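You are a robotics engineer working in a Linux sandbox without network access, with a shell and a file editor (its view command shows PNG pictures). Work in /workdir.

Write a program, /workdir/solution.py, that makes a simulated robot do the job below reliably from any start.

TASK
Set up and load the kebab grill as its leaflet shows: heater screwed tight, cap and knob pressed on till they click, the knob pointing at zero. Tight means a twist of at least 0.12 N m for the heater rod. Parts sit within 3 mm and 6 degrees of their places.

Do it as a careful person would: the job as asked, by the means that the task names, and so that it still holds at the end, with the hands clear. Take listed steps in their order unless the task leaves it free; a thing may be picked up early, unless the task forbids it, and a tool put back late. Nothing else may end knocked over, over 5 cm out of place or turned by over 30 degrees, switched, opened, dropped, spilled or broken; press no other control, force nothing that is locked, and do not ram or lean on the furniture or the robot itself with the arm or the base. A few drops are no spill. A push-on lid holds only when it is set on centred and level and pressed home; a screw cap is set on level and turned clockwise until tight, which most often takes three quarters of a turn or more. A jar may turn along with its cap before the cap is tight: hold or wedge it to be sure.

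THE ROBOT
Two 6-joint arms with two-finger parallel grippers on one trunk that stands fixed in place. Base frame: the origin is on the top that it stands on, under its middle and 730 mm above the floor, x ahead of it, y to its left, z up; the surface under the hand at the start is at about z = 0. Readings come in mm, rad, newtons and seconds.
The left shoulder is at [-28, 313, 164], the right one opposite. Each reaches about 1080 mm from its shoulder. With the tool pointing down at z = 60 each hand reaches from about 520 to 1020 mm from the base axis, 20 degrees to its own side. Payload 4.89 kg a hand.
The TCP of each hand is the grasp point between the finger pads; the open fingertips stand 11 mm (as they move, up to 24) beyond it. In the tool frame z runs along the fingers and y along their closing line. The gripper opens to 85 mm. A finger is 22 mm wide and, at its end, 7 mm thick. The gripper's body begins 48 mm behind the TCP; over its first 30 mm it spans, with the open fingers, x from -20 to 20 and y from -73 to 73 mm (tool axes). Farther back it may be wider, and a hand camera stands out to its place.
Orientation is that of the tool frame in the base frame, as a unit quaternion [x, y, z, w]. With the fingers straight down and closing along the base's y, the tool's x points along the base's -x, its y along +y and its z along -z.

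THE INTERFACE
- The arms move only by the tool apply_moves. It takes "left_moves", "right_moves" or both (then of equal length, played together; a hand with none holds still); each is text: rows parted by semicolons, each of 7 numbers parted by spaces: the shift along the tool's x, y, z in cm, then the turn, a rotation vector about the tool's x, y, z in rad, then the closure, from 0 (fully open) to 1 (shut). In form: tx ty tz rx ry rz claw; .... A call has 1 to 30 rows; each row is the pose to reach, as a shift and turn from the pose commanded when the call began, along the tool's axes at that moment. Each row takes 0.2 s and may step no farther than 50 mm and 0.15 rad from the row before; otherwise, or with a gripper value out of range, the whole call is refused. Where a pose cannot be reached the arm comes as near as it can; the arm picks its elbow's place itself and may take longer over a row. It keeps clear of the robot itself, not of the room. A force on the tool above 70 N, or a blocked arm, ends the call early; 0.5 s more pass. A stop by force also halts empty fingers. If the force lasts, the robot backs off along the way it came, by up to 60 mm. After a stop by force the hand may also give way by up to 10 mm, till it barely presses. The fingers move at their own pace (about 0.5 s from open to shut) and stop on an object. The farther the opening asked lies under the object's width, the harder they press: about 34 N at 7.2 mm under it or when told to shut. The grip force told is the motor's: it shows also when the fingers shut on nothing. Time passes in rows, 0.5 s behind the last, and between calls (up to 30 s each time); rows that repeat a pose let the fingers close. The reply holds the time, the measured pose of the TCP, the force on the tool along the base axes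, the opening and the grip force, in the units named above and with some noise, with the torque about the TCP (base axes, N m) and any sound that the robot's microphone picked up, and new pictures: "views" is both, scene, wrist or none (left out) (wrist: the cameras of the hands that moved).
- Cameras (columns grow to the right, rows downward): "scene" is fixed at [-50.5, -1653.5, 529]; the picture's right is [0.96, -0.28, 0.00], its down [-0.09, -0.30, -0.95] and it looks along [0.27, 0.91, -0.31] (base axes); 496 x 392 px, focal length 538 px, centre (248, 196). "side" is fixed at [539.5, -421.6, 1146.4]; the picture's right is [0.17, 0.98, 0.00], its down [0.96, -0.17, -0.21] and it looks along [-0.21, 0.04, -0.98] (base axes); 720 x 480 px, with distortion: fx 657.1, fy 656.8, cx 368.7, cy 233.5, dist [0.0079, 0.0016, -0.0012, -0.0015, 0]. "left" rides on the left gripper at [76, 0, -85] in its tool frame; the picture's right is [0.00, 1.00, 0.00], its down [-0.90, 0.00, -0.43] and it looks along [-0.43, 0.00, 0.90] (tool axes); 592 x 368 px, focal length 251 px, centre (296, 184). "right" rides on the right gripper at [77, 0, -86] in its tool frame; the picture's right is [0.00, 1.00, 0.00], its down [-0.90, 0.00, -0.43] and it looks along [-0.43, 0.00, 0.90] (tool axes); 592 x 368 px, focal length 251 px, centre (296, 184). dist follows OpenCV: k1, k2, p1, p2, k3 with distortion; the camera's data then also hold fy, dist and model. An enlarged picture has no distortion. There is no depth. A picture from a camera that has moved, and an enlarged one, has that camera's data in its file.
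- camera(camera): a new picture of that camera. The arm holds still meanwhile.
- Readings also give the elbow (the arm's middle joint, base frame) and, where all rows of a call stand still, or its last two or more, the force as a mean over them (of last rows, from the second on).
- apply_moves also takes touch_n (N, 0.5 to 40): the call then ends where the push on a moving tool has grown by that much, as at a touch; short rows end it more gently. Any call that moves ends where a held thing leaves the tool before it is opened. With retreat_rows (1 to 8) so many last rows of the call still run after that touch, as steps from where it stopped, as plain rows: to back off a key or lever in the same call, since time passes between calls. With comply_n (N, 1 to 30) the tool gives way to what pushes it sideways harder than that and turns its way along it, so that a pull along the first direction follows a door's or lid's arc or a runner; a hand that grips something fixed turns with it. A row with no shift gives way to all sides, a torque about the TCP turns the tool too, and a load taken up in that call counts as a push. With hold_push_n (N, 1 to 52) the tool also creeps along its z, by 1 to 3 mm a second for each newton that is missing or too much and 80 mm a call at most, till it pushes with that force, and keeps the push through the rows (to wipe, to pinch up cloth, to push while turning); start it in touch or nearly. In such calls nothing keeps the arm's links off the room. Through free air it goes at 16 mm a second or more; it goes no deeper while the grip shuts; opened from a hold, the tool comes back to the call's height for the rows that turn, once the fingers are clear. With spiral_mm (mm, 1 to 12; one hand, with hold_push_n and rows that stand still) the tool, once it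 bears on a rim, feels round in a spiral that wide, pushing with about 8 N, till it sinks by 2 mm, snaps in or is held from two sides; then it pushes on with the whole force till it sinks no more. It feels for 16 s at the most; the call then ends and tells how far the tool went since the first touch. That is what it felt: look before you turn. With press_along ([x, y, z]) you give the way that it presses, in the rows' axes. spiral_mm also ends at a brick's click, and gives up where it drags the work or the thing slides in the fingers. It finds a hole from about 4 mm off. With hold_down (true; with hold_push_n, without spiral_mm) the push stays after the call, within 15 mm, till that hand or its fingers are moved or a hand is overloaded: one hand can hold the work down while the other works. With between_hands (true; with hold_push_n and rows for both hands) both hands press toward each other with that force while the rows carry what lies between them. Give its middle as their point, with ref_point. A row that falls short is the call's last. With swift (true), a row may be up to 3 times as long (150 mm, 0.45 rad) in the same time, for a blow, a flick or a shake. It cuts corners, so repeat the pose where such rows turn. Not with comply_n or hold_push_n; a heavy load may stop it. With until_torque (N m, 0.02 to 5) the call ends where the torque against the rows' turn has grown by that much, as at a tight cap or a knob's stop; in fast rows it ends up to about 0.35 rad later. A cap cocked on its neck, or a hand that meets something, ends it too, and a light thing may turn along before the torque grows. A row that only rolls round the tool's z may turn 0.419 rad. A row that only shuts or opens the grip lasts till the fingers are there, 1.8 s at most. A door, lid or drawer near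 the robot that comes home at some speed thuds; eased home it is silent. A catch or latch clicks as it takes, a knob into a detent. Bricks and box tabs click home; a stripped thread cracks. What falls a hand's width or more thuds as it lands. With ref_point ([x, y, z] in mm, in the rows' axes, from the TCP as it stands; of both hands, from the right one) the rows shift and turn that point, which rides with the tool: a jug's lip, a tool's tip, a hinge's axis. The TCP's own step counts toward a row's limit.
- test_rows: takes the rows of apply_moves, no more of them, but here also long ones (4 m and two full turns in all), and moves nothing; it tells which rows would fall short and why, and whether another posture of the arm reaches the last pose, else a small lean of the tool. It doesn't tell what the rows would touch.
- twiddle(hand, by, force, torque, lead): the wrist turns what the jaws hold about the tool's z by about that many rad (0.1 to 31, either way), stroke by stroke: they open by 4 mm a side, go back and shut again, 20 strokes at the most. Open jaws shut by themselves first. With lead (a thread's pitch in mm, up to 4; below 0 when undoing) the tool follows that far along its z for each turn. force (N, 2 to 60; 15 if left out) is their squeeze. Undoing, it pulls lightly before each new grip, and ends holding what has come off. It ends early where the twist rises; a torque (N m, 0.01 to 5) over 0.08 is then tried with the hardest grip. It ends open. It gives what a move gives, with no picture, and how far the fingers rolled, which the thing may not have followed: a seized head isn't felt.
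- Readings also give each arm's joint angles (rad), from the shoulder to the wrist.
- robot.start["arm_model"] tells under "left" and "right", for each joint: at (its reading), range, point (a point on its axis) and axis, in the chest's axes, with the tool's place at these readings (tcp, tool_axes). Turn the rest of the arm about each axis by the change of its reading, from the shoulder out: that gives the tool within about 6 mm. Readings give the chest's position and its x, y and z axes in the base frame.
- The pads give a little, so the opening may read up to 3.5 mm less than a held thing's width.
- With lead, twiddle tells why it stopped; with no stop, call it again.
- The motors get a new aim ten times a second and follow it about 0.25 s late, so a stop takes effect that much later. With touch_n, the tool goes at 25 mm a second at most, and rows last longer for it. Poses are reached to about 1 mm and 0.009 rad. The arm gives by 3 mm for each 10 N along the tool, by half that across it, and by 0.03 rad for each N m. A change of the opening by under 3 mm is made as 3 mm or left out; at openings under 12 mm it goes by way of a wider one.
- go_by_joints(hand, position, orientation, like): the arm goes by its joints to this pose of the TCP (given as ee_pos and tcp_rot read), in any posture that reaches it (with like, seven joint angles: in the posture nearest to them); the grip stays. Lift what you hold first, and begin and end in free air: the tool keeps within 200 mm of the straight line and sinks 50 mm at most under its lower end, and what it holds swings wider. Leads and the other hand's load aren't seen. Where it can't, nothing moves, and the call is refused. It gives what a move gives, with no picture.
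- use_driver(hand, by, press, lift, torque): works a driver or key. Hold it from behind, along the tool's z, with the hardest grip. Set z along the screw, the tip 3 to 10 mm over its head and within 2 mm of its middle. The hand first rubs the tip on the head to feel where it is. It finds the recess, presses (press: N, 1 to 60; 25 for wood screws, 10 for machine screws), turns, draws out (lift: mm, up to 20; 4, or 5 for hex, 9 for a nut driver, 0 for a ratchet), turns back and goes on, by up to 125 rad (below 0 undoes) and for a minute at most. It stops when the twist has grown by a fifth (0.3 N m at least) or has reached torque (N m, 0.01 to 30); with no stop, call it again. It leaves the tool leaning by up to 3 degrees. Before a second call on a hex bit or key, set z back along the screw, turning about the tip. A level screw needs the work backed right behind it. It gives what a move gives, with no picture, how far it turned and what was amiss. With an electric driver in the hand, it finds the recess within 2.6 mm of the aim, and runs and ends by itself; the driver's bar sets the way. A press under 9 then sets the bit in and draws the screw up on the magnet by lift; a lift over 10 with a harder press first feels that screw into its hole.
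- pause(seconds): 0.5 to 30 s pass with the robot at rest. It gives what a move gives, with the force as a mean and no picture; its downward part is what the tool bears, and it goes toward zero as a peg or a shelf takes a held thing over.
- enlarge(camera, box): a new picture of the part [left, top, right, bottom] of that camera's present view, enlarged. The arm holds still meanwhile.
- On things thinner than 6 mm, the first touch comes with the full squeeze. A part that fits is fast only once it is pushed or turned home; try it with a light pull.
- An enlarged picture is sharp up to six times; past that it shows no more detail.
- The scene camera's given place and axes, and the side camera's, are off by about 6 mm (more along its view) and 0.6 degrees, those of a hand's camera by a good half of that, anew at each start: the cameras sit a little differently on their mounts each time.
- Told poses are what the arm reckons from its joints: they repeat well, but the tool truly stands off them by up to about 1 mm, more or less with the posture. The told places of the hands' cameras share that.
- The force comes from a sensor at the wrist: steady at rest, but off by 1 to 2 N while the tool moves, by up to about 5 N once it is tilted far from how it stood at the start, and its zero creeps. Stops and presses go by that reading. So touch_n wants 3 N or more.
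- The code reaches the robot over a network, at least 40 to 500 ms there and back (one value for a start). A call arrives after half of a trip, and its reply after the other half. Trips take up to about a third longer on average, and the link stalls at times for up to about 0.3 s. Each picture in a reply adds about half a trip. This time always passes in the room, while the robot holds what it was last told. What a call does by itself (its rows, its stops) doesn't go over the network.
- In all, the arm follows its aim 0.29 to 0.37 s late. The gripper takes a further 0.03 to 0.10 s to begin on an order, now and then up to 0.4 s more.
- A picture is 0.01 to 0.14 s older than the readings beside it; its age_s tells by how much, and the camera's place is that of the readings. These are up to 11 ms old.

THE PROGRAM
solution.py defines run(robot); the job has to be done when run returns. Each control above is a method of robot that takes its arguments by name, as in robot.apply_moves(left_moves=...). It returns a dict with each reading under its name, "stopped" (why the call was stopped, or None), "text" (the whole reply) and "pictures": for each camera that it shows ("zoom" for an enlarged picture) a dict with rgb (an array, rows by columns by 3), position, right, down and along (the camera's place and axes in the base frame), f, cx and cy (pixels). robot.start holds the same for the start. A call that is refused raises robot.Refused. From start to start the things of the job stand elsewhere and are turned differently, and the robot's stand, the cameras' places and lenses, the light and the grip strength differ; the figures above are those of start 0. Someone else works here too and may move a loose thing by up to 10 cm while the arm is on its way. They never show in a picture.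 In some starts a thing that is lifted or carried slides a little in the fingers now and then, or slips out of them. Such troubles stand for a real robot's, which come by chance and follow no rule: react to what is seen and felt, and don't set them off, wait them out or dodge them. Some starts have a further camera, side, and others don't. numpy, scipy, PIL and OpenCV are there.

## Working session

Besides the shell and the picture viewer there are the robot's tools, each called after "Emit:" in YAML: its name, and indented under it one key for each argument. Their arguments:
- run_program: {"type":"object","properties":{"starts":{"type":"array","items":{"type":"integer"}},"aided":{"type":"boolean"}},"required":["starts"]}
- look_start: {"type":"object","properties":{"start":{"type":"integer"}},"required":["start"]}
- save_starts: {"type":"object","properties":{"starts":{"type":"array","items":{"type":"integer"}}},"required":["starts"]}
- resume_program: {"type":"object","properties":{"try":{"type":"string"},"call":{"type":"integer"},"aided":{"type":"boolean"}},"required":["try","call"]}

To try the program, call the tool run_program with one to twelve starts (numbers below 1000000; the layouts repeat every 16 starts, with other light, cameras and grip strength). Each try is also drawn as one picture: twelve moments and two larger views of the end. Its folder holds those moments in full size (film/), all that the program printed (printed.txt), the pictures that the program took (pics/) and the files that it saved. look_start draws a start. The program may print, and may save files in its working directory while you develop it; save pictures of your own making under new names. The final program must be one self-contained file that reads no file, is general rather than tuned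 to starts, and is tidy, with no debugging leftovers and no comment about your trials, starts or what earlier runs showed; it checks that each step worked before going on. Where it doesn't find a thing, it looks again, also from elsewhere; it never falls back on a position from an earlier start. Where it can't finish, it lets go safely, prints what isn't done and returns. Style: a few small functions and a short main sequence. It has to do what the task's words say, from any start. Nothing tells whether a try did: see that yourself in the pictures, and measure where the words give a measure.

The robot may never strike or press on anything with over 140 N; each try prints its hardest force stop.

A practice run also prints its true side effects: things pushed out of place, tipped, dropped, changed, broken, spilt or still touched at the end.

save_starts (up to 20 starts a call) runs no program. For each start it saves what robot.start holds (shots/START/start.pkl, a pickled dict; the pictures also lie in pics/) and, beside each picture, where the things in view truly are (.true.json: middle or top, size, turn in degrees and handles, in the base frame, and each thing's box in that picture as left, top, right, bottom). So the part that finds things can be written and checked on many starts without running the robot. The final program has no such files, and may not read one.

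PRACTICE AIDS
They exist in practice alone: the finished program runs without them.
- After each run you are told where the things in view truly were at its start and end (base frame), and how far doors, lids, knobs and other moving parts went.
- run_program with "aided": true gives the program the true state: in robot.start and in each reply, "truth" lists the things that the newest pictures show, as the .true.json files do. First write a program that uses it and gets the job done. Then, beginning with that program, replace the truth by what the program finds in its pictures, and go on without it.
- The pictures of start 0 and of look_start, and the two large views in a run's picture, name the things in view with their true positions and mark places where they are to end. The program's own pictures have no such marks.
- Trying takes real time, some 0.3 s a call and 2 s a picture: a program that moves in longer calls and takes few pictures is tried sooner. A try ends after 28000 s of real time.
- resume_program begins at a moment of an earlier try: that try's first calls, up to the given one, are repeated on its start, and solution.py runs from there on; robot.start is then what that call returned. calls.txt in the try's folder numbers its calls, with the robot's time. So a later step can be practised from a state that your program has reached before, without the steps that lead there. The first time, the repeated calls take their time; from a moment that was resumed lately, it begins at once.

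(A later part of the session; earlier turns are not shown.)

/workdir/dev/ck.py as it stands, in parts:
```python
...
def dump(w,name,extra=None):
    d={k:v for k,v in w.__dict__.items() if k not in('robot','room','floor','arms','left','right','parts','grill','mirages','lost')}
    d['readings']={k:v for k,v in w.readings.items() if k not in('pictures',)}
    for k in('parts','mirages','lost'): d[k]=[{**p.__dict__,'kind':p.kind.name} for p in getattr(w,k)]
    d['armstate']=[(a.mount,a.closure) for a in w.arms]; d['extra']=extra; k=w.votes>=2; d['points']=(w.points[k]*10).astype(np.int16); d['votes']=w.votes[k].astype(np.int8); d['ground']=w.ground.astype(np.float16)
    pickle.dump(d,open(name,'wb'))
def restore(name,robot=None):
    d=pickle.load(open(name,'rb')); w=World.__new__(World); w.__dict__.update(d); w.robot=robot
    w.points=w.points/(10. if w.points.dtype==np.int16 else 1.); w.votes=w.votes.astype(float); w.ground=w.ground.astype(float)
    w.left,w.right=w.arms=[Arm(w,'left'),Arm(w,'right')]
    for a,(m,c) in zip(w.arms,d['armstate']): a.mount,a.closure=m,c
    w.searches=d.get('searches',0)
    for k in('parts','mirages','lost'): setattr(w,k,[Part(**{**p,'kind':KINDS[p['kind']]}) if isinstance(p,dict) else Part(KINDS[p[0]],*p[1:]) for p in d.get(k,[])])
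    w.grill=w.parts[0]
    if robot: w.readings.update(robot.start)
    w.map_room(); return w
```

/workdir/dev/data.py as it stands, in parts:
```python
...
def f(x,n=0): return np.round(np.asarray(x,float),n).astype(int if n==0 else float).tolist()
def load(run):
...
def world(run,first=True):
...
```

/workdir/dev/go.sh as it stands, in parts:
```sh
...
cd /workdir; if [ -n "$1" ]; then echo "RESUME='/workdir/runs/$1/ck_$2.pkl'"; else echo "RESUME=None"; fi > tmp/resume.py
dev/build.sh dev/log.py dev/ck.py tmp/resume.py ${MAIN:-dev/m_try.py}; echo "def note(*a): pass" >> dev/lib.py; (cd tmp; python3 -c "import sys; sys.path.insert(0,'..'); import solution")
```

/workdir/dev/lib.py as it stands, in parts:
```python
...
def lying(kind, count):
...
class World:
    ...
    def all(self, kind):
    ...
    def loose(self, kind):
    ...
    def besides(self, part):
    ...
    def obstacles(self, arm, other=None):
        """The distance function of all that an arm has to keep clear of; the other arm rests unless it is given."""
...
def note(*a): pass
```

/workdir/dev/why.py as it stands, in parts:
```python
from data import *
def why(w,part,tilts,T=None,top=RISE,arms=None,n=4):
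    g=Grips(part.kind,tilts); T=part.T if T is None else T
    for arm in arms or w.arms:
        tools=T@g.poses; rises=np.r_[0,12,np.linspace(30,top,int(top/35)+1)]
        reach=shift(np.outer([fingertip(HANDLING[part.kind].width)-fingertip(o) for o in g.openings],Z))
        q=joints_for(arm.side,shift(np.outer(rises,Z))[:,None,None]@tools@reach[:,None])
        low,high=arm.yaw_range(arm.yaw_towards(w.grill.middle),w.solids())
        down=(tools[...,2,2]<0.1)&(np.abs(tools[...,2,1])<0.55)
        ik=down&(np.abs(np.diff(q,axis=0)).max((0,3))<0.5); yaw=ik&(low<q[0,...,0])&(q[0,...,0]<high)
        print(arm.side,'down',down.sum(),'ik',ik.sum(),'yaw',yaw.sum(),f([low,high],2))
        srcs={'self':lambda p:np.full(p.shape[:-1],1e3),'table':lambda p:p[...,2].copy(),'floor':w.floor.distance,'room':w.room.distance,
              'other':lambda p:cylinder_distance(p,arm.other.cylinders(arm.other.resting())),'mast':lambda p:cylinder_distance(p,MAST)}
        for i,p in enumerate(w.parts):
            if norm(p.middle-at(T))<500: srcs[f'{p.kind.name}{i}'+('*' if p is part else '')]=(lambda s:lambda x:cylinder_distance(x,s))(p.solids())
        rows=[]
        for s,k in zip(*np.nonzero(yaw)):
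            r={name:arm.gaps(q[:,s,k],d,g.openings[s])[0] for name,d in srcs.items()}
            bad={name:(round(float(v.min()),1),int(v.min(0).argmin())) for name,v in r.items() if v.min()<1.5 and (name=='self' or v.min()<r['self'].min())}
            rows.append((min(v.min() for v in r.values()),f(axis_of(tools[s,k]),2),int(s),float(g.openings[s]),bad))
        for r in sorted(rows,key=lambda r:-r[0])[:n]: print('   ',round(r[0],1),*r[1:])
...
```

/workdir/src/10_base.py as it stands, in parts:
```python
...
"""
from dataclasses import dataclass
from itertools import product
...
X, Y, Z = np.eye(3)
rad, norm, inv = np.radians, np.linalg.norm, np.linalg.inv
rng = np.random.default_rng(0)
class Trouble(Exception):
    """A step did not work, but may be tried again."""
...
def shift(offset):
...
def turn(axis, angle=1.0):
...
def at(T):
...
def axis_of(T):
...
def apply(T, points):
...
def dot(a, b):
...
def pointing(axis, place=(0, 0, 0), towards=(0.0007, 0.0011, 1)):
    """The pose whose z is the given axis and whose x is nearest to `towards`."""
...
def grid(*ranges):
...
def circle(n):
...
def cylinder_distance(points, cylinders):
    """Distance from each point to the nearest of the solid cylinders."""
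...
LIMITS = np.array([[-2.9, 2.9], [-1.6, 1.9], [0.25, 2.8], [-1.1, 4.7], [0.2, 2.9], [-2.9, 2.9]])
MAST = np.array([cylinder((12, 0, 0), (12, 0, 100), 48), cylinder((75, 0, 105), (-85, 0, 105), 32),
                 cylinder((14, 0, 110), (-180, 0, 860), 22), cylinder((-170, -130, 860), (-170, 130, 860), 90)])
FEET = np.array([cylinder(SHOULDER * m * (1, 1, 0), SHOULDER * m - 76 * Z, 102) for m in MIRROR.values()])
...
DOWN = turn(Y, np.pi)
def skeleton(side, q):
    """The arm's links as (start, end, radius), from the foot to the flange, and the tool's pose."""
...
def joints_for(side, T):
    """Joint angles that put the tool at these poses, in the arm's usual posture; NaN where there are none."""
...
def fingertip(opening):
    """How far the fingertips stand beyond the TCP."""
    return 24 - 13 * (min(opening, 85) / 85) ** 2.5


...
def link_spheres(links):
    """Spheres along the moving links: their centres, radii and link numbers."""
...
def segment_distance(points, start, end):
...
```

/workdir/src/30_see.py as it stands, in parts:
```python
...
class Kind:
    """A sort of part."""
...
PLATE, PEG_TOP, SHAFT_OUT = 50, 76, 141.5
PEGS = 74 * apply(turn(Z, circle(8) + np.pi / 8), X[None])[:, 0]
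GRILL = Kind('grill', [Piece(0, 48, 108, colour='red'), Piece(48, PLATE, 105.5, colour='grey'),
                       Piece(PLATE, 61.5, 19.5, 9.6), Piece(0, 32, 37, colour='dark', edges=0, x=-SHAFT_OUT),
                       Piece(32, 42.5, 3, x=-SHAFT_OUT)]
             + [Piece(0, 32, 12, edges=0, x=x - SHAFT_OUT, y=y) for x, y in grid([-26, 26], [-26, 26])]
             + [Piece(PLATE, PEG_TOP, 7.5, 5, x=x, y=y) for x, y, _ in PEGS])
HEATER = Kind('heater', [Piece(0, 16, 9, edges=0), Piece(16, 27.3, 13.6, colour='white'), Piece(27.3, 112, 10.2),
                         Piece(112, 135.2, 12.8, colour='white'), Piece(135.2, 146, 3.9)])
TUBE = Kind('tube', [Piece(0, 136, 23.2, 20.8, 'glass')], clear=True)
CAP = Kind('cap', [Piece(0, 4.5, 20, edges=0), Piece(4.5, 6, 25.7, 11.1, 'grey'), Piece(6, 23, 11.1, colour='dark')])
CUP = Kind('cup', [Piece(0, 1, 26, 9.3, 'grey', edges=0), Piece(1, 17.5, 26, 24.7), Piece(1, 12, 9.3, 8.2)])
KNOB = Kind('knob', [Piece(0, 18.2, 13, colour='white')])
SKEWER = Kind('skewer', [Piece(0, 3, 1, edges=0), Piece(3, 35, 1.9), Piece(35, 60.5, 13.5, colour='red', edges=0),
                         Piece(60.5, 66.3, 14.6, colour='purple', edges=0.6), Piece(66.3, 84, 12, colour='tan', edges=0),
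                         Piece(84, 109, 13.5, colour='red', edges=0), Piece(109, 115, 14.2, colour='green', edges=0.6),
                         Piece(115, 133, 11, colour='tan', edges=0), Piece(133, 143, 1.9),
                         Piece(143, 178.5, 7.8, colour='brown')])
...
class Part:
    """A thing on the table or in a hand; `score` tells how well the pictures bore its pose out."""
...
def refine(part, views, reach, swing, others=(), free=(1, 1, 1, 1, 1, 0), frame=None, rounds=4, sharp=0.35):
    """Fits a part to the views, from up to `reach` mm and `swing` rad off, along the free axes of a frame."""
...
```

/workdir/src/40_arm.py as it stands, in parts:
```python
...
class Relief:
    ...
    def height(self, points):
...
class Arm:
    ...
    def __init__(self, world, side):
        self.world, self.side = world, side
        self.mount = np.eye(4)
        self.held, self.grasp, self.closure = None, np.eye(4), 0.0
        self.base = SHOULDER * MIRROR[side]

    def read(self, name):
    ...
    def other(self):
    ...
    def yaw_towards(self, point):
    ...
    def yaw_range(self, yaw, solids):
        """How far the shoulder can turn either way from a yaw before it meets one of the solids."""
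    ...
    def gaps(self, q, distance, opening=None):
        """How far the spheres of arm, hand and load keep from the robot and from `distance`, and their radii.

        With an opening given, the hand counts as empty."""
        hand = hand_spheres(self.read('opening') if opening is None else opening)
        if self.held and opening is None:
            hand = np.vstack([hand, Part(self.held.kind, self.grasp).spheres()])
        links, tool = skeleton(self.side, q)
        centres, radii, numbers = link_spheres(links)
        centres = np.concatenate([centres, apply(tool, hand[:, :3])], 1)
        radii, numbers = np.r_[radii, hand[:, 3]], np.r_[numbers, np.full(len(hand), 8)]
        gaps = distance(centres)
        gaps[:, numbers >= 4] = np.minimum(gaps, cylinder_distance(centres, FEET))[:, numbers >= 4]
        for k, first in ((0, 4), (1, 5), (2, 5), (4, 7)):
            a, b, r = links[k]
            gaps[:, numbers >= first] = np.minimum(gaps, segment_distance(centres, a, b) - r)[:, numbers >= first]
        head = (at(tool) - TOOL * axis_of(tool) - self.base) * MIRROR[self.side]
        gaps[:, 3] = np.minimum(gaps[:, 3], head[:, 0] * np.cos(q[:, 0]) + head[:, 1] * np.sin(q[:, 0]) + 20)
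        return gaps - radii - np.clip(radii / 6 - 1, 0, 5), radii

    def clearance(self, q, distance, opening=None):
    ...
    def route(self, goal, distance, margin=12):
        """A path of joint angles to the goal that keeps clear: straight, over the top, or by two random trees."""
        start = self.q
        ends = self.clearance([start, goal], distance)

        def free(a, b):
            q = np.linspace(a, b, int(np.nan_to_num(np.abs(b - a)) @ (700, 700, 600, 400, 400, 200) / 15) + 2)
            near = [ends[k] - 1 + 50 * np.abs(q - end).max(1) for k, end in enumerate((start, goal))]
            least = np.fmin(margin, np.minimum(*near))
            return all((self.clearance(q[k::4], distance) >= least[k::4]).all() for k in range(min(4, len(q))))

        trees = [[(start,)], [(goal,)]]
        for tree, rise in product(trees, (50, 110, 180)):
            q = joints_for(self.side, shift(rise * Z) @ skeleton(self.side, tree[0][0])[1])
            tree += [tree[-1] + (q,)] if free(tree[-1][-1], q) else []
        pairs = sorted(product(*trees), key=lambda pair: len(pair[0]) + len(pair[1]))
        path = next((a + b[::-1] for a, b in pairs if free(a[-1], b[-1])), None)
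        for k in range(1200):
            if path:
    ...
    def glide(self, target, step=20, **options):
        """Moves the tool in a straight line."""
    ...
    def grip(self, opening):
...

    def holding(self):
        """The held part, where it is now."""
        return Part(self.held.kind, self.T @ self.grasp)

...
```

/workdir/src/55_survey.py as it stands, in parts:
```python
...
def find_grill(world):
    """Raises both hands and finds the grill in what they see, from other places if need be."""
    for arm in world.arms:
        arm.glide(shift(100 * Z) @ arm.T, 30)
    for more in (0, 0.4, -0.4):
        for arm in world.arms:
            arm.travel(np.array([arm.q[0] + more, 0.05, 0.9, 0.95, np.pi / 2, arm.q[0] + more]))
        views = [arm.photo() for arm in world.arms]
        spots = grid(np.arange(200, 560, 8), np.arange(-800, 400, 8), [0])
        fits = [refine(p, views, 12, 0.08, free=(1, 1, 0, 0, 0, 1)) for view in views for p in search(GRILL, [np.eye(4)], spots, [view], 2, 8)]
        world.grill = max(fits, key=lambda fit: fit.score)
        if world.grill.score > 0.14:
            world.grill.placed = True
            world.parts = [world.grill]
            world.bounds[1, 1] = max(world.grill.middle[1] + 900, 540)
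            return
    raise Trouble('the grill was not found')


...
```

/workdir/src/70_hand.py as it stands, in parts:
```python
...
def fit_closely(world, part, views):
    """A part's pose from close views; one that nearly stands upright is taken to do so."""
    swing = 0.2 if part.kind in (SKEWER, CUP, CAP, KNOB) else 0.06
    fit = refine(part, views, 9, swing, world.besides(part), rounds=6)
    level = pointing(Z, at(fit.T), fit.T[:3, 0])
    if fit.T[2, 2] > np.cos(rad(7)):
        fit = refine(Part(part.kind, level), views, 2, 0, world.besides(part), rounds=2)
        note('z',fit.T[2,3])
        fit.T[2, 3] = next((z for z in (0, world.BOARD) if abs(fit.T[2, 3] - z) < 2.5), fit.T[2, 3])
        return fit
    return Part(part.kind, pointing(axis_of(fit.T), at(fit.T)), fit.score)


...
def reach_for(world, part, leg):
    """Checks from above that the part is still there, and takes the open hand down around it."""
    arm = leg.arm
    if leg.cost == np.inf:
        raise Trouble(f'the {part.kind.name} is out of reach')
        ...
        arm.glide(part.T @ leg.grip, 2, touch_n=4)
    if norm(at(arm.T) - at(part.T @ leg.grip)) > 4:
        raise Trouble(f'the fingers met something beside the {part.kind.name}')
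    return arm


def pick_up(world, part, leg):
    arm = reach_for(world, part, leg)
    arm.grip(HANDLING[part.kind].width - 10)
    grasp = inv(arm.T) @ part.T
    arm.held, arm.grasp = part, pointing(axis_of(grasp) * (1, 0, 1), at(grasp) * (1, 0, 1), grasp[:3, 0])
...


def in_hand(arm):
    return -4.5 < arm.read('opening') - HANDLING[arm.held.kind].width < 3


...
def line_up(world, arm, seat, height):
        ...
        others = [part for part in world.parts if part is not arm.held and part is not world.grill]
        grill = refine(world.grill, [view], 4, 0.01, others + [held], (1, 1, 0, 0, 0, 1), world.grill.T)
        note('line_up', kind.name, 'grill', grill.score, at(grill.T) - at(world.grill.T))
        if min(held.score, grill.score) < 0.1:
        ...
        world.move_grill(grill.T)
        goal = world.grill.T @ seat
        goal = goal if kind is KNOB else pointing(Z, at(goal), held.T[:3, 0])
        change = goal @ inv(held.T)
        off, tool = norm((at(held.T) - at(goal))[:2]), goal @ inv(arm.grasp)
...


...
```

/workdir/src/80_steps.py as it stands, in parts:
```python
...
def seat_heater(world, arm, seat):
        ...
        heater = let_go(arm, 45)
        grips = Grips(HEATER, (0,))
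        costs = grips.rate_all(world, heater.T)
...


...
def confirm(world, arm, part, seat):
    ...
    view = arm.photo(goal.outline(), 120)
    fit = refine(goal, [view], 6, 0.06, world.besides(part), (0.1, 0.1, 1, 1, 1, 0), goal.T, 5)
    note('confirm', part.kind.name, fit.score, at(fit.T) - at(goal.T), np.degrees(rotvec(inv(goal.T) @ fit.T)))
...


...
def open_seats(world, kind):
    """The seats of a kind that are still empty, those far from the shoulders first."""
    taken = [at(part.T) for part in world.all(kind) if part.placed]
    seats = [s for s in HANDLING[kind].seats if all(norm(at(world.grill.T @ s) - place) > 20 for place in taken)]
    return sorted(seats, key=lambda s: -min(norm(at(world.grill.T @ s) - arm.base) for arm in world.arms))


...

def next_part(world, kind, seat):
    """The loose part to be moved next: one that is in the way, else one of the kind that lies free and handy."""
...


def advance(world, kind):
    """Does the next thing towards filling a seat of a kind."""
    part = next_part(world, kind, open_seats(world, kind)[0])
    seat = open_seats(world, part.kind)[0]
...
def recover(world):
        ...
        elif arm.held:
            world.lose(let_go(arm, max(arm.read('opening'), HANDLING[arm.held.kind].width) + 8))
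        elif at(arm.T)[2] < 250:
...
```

```bash
cd /workdir && cat > src/60_plan.py <<'E'


# ---------------------------------------------------------------- planning a part's way

@dataclass
class Hold:
    """A family of grips across a part's axis; in each list the best comes first."""
    width: float                # between the pads
    levels: tuple               # how far along the part the pads reach
    tilts: tuple                # of the tool against the part, in degrees; above 0 the camera is low
    beyond: tuple = (11.5,)     # how far the pads reach past the part's axis
    play: tuple = (16,)         # how much wider than the part the hand opens
    cost: float = 0

    def styles(self):
        """Rows of level, tilt, beyond, play, width and cost."""
        choices = self.levels, rad(self.tilts), self.beyond, self.play
        costs = self.cost + grid(*(np.arange(len(values)) for values in choices)) @ (0.2, 0.4, 0.5, 1)
        return np.c_[grid(*choices), np.full(len(costs), self.width), costs]


@dataclass
class Handling:
    """How a kind is seated; the first hold is the one for that, the others only serve to move it."""
    seats: np.ndarray           # in the grill's frame
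    mouth: float                # how far above its seat the part meets the grill
    force: float                # of the grip
    holds: list


ACROSS, BACKWARDS = (90, -90, 65, -65), (115, -115, 135, -135)
HANDLING = {
    HEATER: Handling(shift([PLATE * Z]), 12, 50, [
        Hold(25.6, (116,), (0, 20, -20, 45, -45)), Hold(25.6, (112,), ACROSS, (9, 6)), Hold(20.4, (65, 40), ACROSS, (9, 6))]),
    TUBE: Handling(shift([PLATE * Z]), 146, 35, [
        Hold(46.4, (106,), (0, 20, -20, 45, -45, 55), (13,)), Hold(46.4, (57, 85, 25), ACROSS + BACKWARDS, (12, 7), (16, 8))]),
    CAP: Handling(shift([184 * Z]), 12, 50, [
        Hold(22.2, (8,), (0, 15, -15, 30, -30)), Hold(22.2, (8,), (45, -45, 65, -65), (9,))]),
    CUP: Handling(shift(PEGS + PLATE * Z), 26, 28, [
        Hold(52, (8,), (12, 20, 0, 30, -20, -35), play=(14, 8)), Hold(52, (4,), (45, -45, 60, -60), (9,), (14, 8))]),
    SKEWER: Handling(shift(PEGS + PLATE * Z), 26, 22, [
        Hold(16, (145,), (40, 34), (12, 9.5), (14, 7)), Hold(16, (145, 155), ACROSS, (11, 8), (14, 7)),
        Hold(28.8, (75, 60, 90, 45, 102), ACROSS + BACKWARDS[:2], (11, 7, 4), (12, 6), 1)]),
    KNOB: Handling(shift([32.5 * Z - SHAFT_OUT * X]), 10, 50, [
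        Hold(26, (3,), (0, 15, -15, 30, -30, 45, -45, 60, -60), (10.5,), (16, 8)), Hold(26, (-2,), ACROSS, (10,), (16, 8))])}
RISE, CUP_DROP = 75, 11


@dataclass
class Leg:
    """One carry: the arm, the tool's pose in the part's frame, the openings on and around it, and the part's goal."""
    cost: float
    arm: Arm
    grip: np.ndarray
    width: float
    opening: float
    goal: np.ndarray


class Grips:
    """Some ways to hold a part: `poses` of the tool in the part's frame, by style and by spin around the part."""

    def __init__(self, styles):
        level, tilt, beyond, play, self.widths, self.costs = styles.T
        sin, cos = np.sin(tilt), np.cos(tilt)
        tips = np.c_[np.sign(tilt) * (beyond - 11 * np.abs(cos)), 0 * tilt, level + 11 * np.abs(sin) * np.sign(cos)]
        poses = shift(tips) @ DOWN @ turn(Y, -tilt) @ shift(np.outer(-fingertip(self.widths), Z))
        self.styles, self.poses, self.openings = styles, turn(Z, circle(24)) @ poses[:, None], self.widths + play

    def rate(self, world, arm, T, top):
        """The cost of each grip for a part at T, for a hand that comes down from `top` above; infinite where it cannot."""
        tools = T @ self.poses
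        rises = np.r_[0, 12, np.linspace(30, top, int(top / 35) + 1)]
        reach = shift(np.outer(fingertip(self.widths) - fingertip(self.openings), Z))
        q = joints_for(arm.side, shift(np.outer(rises, Z))[:, None, None] @ tools @ reach[:, None])
        low, high = arm.yaw_range(arm.yaw_towards(world.grill.middle), world.solids())
        usable = (np.abs(np.diff(q, axis=0)).max((0, 3)) < 0.5) & (tools[..., 2, 2] < 0.1) & (np.abs(tools[..., 2, 1]) < 0.55)
        usable &= (low < q[0, ..., 0]) & (q[0, ..., 0] < high)
        strain = (((q[0] - LIMITS.mean(1)) / np.ptp(LIMITS, axis=1) * 2) ** 4).sum(-1)
        costs = np.where(usable, 2 * strain + self.costs[:, None], np.inf)
        for tool in arm.bumps:
            costs += 8 * (norm(tools - tool, axis=-2)[..., 1:] < (0.4, 0.3, 15)).all(-1)
        distance = world.obstacles(arm)
        for level, opening in product(q, np.unique(self.openings)):
            chosen = np.isfinite(costs) & (self.openings == opening)[:, None]
            gaps, radii = arm.gaps(level[chosen], distance, opening)
            crowding = np.exp(-np.maximum(gaps, 0) / (2 + 0.25 * radii)) @ np.sqrt(radii) / 12
            costs[chosen] += np.where(gaps.min(1) > 0.3, crowding, np.inf)
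        return costs

    def rate_all(self, world, T, top=RISE):
        return np.stack([self.rate(world, arm, T, top) for arm in world.arms])

    def leg(self, world, start, end, goal, keyed=False):
        """The cheapest carry, from the costs at its two ends; a keyed part may not spin at its goal."""
        totals = start + (end if keyed else end.min(-1, keepdims=True))
        arm, style, spin = np.unravel_index(totals.argmin(), totals.shape)
        more = 0 if keyed else circle(24)[end[arm, style].argmin()] - circle(24)[spin]
        return Leg(totals.min(), world.arms[arm], self.poses[style, spin], self.widths[style], self.openings[style],
                   goal @ turn(Z, more))


def hover_height(kind):
    return HANDLING[kind].mouth + 22


def seat_costs(world, kind, seat):
    """The grips with which a kind is seated, and their costs at a seat."""
    grips, drop = Grips(HANDLING[kind].holds[0].styles()), CUP_DROP if kind is CUP else 0
    return grips, grips.rate_all(world, shift(drop * Z) @ seat, max(hover_height(kind), RISE))


def direct_leg(world, part, seat):
    grips, end = seat_costs(world, part.kind, seat)
    return grips.leg(world, grips.rate_all(world, part.T), end, seat, part.kind is KNOB)


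def free_places(world, part):
    """Poses in which a part could be put down on level ground, well clear of all else, roughly the nearest first."""
    kind, middle = part.kind, world.grill.middle
    attitudes = [] if kind in (SKEWER, HEATER) else list(turn(Z, circle(12 if kind in (KNOB, TUBE) else 1)))
    attitudes += list(lying(kind, 12)) if kind in (SKEWER, HEATER) or kind in (KNOB, TUBE) and not part.upright else []
    spots = grid(np.arange(130, 560, 30), middle[1] + np.arange(-540, 560, 30), [0])
    poses = (shift(spots)[:, None] @ np.array(attitudes)).reshape(-1, 4, 4)
    spheres = Part(kind, np.eye(4)).spheres()
    centres = apply(poses, spheres[:, :3])
    rim = (centres[:, :, None] + (spheres[0, 3] + 8) * apply(turn(Z, circle(4)), X[None])[:, 0]).reshape(len(poses), -1, 3)
    heights = np.maximum(np.maximum(world.floor.height(rim), world.room.height(rim)), 0)
    others = np.vstack([MAST, FEET] + [other.solids() for other in world.besides(part)])
    level = np.flatnonzero((np.ptp(heights, axis=1) < 1) & (heights[:, 0] <= world.BOARD))
    level = level[cylinder_distance(centres[level], others).min(1) > spheres[0, 3] + 20]
    poses = shift(np.outer(heights[level, 0], Z)) @ poses[level]
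    unsure = ~np.isfinite(world.ground[tuple(np.moveaxis((rim[level, :, :2] - world.CORNER) / 4, -1, 0).astype(int))]).all(1)
    way = norm(at(poses @ kind.middle) - part.middle, axis=1) + norm(at(poses @ kind.middle) - middle, axis=1)
    return poses[np.argsort(way + 400 * unsure + 400 * rng.random(len(way)))]


def relay_leg(world, part, seat):
    """The cheapest carry to a free place from where the part can be taken to its seat."""
    seating, end = seat_costs(world, part.kind, seat)
    moving = Grips(np.vstack([hold.styles() for hold in HANDLING[part.kind].holds]))
    start = moving.rate_all(world, part.T)
    best = np.argsort(start.min((0, 2)))[:16]
    moving, start, legs = Grips(moving.styles[best]), start[:, best], []
    for place in free_places(world, part)[:150] if np.isfinite(start).any() and np.isfinite(end).any() else ():
        place = place if place[2, 2] > 0.5 else pointing(axis_of(place), at(place))
        second = seating.leg(world, seating.rate_all(world, place), end, seat, part.kind is KNOB)
        if second.cost < np.inf:
            first = moving.leg(world, start, moving.rate_all(world, place), place, part.kind is KNOB)
            first.cost += second.cost
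            legs += [first] if first.cost < np.inf else []
        if len(legs) >= 10:
            break
    if not legs:
        raise Trouble(f'no way to move the {part.kind.name}')
    return min(legs, key=lambda leg: leg.cost)


def burden(world, part):
    """How much of the other loose parts lies on top of a part."""
    solids = part.solids()
    points = np.linspace(solids[:, :3], solids[:, 3:6], 4)[None] + np.outer([12, 24, 36], Z)[:, None, None]
    others = np.vstack([MAST] + [other.solids() for other in world.besides(part) if not other.placed])
    return (cylinder_distance(points, others) < 0.5 * solids[:, 6] + 1).any(0).sum()
E
python3 - <<'E'
def sub(f,a,b):
    s=open(f).read(); assert s.count(a)==1,(f,a,s.count(a)); open(f,'w').write(s.replace(a,b))
sub('src/10_base.py',"(min(opening, 85) / 85)","(np.minimum(opening, 85) / 85)")
sub('src/40_arm.py',"""        self.held, self.grasp, self.closure = None, np.eye(4), 0.0
""","""        self.held, self.grasp, self.width = None, np.eye(4), 0
        self.closure, self.strength, self.bumps = 0.0, 50, []
""")
sub('src/40_arm.py',"""        if self.held and opening is None:
            hand = np.vstack([hand, Part(self.held.kind, self.grasp).spheres()])
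        links, tool = skeleton(self.side, q)
        centres, radii, numbers = link_spheres(links)
        centres = np.concatenate([centres, apply(tool, hand[:, :3])], 1)
        radii, numbers = np.r_[radii, hand[:, 3]], np.r_[numbers, np.full(len(hand), 8)]
        gaps = distance(centres)
        gaps[:, numbers >= 4] = np.minimum(gaps, cylinder_distance(centres, FEET))[:, numbers >= 4]
        for k, first in ((0, 4), (1, 5), (2, 5), (4, 7)):
            a, b, r = links[k]
            gaps[:, numbers >= first] = np.minimum(gaps, segment_distance(centres, a, b) - r)[:, numbers >= first]
""","""        load = Part(self.held.kind, self.grasp).spheres() if self.held and opening is None else np.zeros((0, 4))
        load[:, 3] += 0.08 * norm(load[:, :3], axis=1)
        links, tool = skeleton(self.side, q)
        centres, radii, numbers = link_spheres(links)
        centres = np.concatenate([centres, apply(tool, hand[:, :3]), apply(tool, load[:, :3])], 1)
        radii, numbers = np.r_[radii, hand[:, 3], load[:, 3]], np.r_[numbers, [8] * len(hand), [9] * len(load)]
        gaps, own = distance(centres), numbers < 9
        gaps = np.minimum(gaps, np.where(own & (numbers >= 4), cylinder_distance(centres, FEET), np.inf))
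        for k, first, keep_out in ((0, 4, 8), (1, 5, 20), (2, 5, 20), (4, 7, 0)):
            a, b, r = links[k]
            gaps = np.minimum(gaps, np.where(numbers >= first, segment_distance(centres, a, b) - r - keep_out * own, np.inf))
""")
sub('src/40_arm.py',"""        ends = self.clearance([start, goal], distance)

        def free(a, b):
            q = np.linspace(a, b, int(np.nan_to_num(np.abs(b - a)) @ (700, 700, 600, 400, 400, 200) / 15) + 2)
            near = [ends[k] - 1 + 50 * np.abs(q - end).max(1) for k, end in enumerate((start, goal))]
            least = np.fmin(margin, np.minimum(*near))
            return all((self.clearance(q[k::4], distance) >= least[k::4]).all() for k in range(min(4, len(q))))
""","""        if np.isnan(goal).any():
            raise Trouble(f'the {self.side} arm does not reach there')
        ends = [np.minimum(gaps, max(gaps.min(), 2)) - 1 for gaps in self.gaps(np.array([start, goal]), distance)[0]]

        def free(a, b):
            if np.isnan(b).any():
                return False
            q = np.linspace(a, b, int(np.abs(b - a) @ (700, 700, 600, 400, 400, 200) / 15) + 2)
            near = [gaps + 50 * np.abs(q - end).max(1, keepdims=True) for gaps, end in zip(ends, (start, goal))]
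            least = np.minimum(margin, np.minimum(*near))
            return all((self.gaps(q[k::4], distance)[0] >= least[k::4]).all() for k in range(min(4, len(q))))
""")
sub('src/40_arm.py',"""    def holding(self):""","""    def close_on(self, width, force):
        \"\"\"Shuts the grip on a thing in stages, so that the fingers meet it slowly.\"\"\"
        for opening in (width + 5, width + 1.7):
            if self.read('opening') > opening + 2.5:
                self.grip(opening)
        self.grip(width - 7.2 * force / self.strength)
        self.width = width

    def holding(self):""")
sub('src/55_survey.py',"""        arm.glide(shift(100 * Z) @ arm.T, 30)
""","""        arm.glide(shift(100 * Z) @ arm.T, 30)
        arm.grip(0)
        arm.strength = arm.read('gripper_force')
        note('strength',arm.strength)
        arm.grip(85)
""")
sub('src/70_hand.py',"""    if norm(at(arm.T) - at(part.T @ leg.grip)) > 4:
""","""    if norm(at(arm.T) - at(part.T @ leg.grip)) > 4:
        arm.bumps.append(part.T @ leg.grip)
""")
sub('src/70_hand.py',"    arm.grip(HANDLING[part.kind].width - 10)\n","    arm.close_on(leg.width, HANDLING[part.kind].force)\n")
sub('src/70_hand.py',"arm.read('opening') - HANDLING[arm.held.kind].width < 3","arm.read('opening') - arm.width < 3 and arm.read('gripper_force') > 4")
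sub('src/70_hand.py',"""        grill = refine(world.grill, [view], 4, 0.01, others + [held], (1, 1, 0, 0, 0, 1), world.grill.T)
""","""        grill = Part(READY_GRILL if kind is SKEWER else GRILL, world.grill.T)
        grill = refine(grill, [view], 4, 0.01, others + [held], (1, 1, 0, 0, 0, 1), grill.T)
""")
sub('src/70_hand.py',"""    level = pointing(Z, at(fit.T), fit.T[:3, 0])
    if fit.T[2, 2] > np.cos(rad(7)):
        fit = refine(Part(part.kind, level), views, 2, 0, world.besides(part), rounds=2)
        note('z',fit.T[2,3])
        fit.T[2, 3] = next((z for z in (0, world.BOARD) if abs(fit.T[2, 3] - z) < 2.5), fit.T[2, 3])
        return fit
    return Part(part.kind, pointing(axis_of(fit.T), at(fit.T)), fit.score)
""","""    kind, stands, lies = part.kind, fit.T[2, 2] > np.cos(rad(7)), abs(fit.T[2, 2]) < 0.06
    T = pointing(Z, fit.middle, fit.T[:3, 0]) if stands else pointing(axis_of(fit.T) * (1, 1, 1 - lies), fit.middle)
    T, bottom = T @ inv(kind.middle), fit.middle[2] - (kind.length / 2 if stands else kind.radius)
    ground = world.BOARD * (bottom > 5.5)
    note('z',bottom)
    if (stands or lies) and -8 < bottom < 14:
        level = Part(kind, shift((ground - bottom) * Z) @ T)
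        T = refine(level, views, 3, 0.02, world.besides(part), (1, 1, 0, 0, 0, lies), shift(level.middle), 3).T
    return Part(kind, T, fit.score)
""")
sub('src/70_hand.py','''"""A part's pose from close views; one that nearly stands upright is taken to do so."""''','''"""A part's pose from close views; one that nearly stands or lies flat on the table or a board is taken to do so."""''')
sub('src/30_see.py',"from dataclasses" if 0 else "KNOB = Kind(","""CAP_LEVEL = 184
READY_GRILL = Kind('grill with cap and cups', GRILL.pieces + [
    replace(piece, low=piece.low + z, high=piece.high + z, x=x, y=y)
    for kind, places in ((CAP, [CAP_LEVEL * Z]), (CUP, PEGS + PLATE * Z)) for x, y, z in places for piece in kind.pieces])
KNOB = Kind(""")
sub('src/10_base.py',"import dataclass","import dataclass, replace")
sub('src/60_plan.py',"shift([184 * Z])","shift([CAP_LEVEL * Z])")
sub('src/80_steps.py',"grips = Grips(HEATER, (0,))","grips = Grips(HANDLING[HEATER].holds[0].styles()[:1])")
sub('src/80_steps.py',"max(arm.read('opening'), HANDLING[arm.held.kind].width) + 8","max(arm.read('opening'), arm.width) + 8")
sub('src/80_steps.py',"""    goal = world.grill.T @ seat
    return min(choice, key=lambda p: direct_leg(world, p, goal).cost if kind is SKEWER else norm(p.middle - at(goal)))
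""","""    return min(choice, key=lambda part: norm(part.middle - world.grill.middle))
""")
sub('src/80_steps.py',"def next_part(world, kind, seat):","def next_part(world, kind):")
sub('src/80_steps.py',"next_part(world, kind, open_seats(world, kind)[0])","next_part(world, kind)")
sub('src/80_steps.py',"""(0.1, 0.1, 1, 1, 1, 0), goal.T, 5)""","""(0.1, 0.1, part.kind is not SKEWER, 1, 1, 0), goal.T, 5)""")
sub('src/80_steps.py',"""    return sorted(seats, key=lambda s: -min(norm(at(world.grill.T @ s) - arm.base) for arm in world.arms))""",
"""    busy = [[arm.base for arm in world.arms] * 2, [part.middle for part in world.loose(kind)] or [world.grill.middle]]
    return sorted(seats, key=lambda s: -np.dot([norm(at(world.grill.T @ s) - places, axis=1).min() for places in busy], (3, 1)))""".replace("] * 2,","],"))
sub('src/80_steps.py','those far from the shoulders first','those far from the shoulders and the waiting parts first')
sub('dev/ck.py',"[(a.mount,a.closure) for a in w.arms]","[(a.mount,a.closure,a.strength) for a in w.arms]")
sub('dev/ck.py',"for a,(m,c) in zip(w.arms,d['armstate']): a.mount,a.closure=m,c","for a,(m,c,*s) in zip(w.arms,d['armstate']): a.mount,a.closure,a.strength=m,c,(s or [50])[0]")
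sub('dev/why.py',"def why(w,part,tilts,T=None,top=RISE,arms=None,n=4):\n    g=Grips(part.kind,tilts);","def why(w,part,holds=slice(None),T=None,top=RISE,arms=None,n=4):\n    g=Grips(np.vstack([h.styles() for h in HANDLING[part.kind].holds[holds]]));")
sub('dev/why.py',"shift(np.outer([fingertip(HANDLING[part.kind].width)-fingertip(o) for o in g.openings],Z))","shift(np.outer(fingertip(g.widths)-fingertip(g.openings),Z))")
sub('dev/why.py',"        for s,k in zip(*np.nonzero(yaw)):","        S,K=np.nonzero(yaw); D=w.obstacles(arm); c=[arm.gaps(q[:,s,k],D,g.openings[s])[0].min() for s,k in zip(S,K)]\n        for s,k in [(S[i],K[i]) for i in np.argsort(c)[::-1][:n]]:")
sub('dev/why.py',"int(s),float(g.openings[s]),bad","f(g.styles[s,:5]*[1,57.3,1,1,1]),bad")
E
dev/go.sh; cat > tmp/a.py <<'E'
import sys; sys.path.insert(0,'/workdir/dev')
from why import *
for run,kind in (('019_start0',SKEWER),('019_start2',SKEWER),('019_start9',SKEWER),('019_start5',TUBE)):
    w,_=world(run,False); seat=w.grill.T@open_seats(w,kind)[0]
    print(run,[np.isfinite(seat_costs(w,kind,w.grill.T@s)[1]).sum((1,2)).tolist() for s in open_seats(w,kind)])
    for p in w.loose(kind):
        t=time.time()
        try: l=relay_leg(w,p,seat); print(' ',f(p.middle),round(l.cost,1),l.arm.side,l.width,l.opening,f(axis_of(p.T@l.grip),2),f(at(l.goal)),f(axis_of(l.goal),1),round(time.time()-t))
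        except Trouble as e: print(' ',f(p.middle),e,round(time.time()-t)); why(w,p,n=2)
E
python3 tmp/a.py
```

```text
019_start0 [[66, 78]]
  [473, -597, 14] 8.9 right 28.8 40.8 [-0.22, 0.14, -0.97] [203, -204, 25] [0.9, 0.5, 0.0] 6
019_start2 [[42, 102], [74, 90], [68, 94]]
  [147, -594, 15] 11.2 right 28.8 40.8 [0.0, 0.47, -0.88] [205, 69, 15] [-0.5, -0.9, 0.0] 10
  [400, -609, 17] 4.8 right 16.0 30.0 [-0.07, 0.25, -0.97] [235, -235, 25] [0.5, 0.9, 0.0] 5
  [372, -536, 16] 9.0 right 28.8 40.8 [-0.36, 0.2, -0.91] [235, -235, 25] [0.5, 0.9, 0.0] 4
019_start9 [[58, 106], [32, 84], [60, 114]]
  [186, -569, 15] 13.0 right 28.8 40.8 [-0.28, 0.32, -0.91] [549, -855, 15] [-1.0, 0.0, 0.0] 4
  [90, -624, 14] 16.6 right 28.8 34.8 [-0.59, 0.17, -0.79] [219, -915, 15] [-1.0, 0.0, 0.0] 6
  [387, -635, 15] 10.1 right 28.8 40.8 [0.03, 0.26, -0.97] [475, -658, 15] [-0.5, -0.9, 0.0] 5
019_start5 [[38, 110]]
  [185, 106, 24] 6.1 right 46.4 62.4 [0.0, -0.01, -1.0] [396, -8, 33] [0.5, -0.9, 0.0] 47
```

```bash
cd /workdir; ls; wc -l src/*.py dev/*.py; cat dev/go.sh dev/build.sh dev/m_try.py
```

```text
dev
pics
runs
shots
solution.py
src
start0
tmp
   180 src/10_base.py
   102 src/20_view.py
   263 src/30_see.py
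    67 src/35_detect.py
   218 src/40_arm.py
   174 src/50_world.py
    67 src/55_survey.py
   164 src/60_plan.py
   174 src/70_hand.py
   208 src/80_steps.py
    11 dev/body.py
    18 dev/ck.py
    67 dev/data.py
    37 dev/ex.py
    45 dev/fits.py
    14 dev/grips.py
    29 dev/kin.py
  1618 dev/lib.py
    24 dev/log.py
    42 dev/m_collect.py
    15 dev/m_stock.py
    27 dev/m_survey.py
    30 dev/m_try.py
    23 dev/m_x.py
    21 dev/mont.py
    16 dev/st.py
    36 dev/why.py
  3690 total
#!/bin/bash
# go.sh [run call]: dev build, optionally resuming from a checkpoint
cd /workdir; if [ -n "$1" ]; then echo "RESUME='/workdir/runs/$1/ck_$2.pkl'"; else echo "RESUME=None"; fi > tmp/resume.py
dev/build.sh dev/log.py dev/ck.py tmp/resume.py ${MAIN:-dev/m_try.py}; echo "def note(*a): pass" >> dev/lib.py; (cd tmp; python3 -c "import sys; sys.path.insert(0,'..'); import solution")
#!/bin/bash
# usage: build.sh [extra files...]  -> solution.py
cd /workdir; cat src/[0-8]*.py "$@" > solution.py; cat src/[0-8]*.py > dev/lib.py

import time,os,traceback
def run(robot):
    r=Logged(robot); t0=time.time()
    if RESUME: w=restore(RESUME,r)
    else:
        w=World(r); views=survey(w)
        for v in views: v.cache={}
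        dump(w,f'ck_{r.n}.pkl',[v.__dict__ for v in views])
        note('== stock',[len(w.all(k)) for k in STOCK],r.n,round(time.time()-t0))
    troubles=[]
    try:
        for kind in HANDLING:
            idle=0
            while open_seats(w,kind):
                left=len(open_seats(w,kind))
                try:
                    advance(w,kind)
                except Trouble as e:
                    note('!!',r.n,e); troubles.append(r.n)
                    if idle>LIMIT: raise
                    recover(w)
                idle=idle+1 if len(open_seats(w,kind))==left else 0
                if idle>LIMIT+3: raise Trouble('idle')
                dump(w,f'ck_{r.n}.pkl'); note('== ',kind.name,len(open_seats(w,kind)),r.n,round(time.time()-t0))
        for a in w.arms: a.rest()
        print('done',r.n,troubles)
    except Trouble as e: print(r.n,e,troubles)
    except Exception: note(traceback.format_exc()); print(traceback.format_exc()[-300:])
LIMIT=5
```

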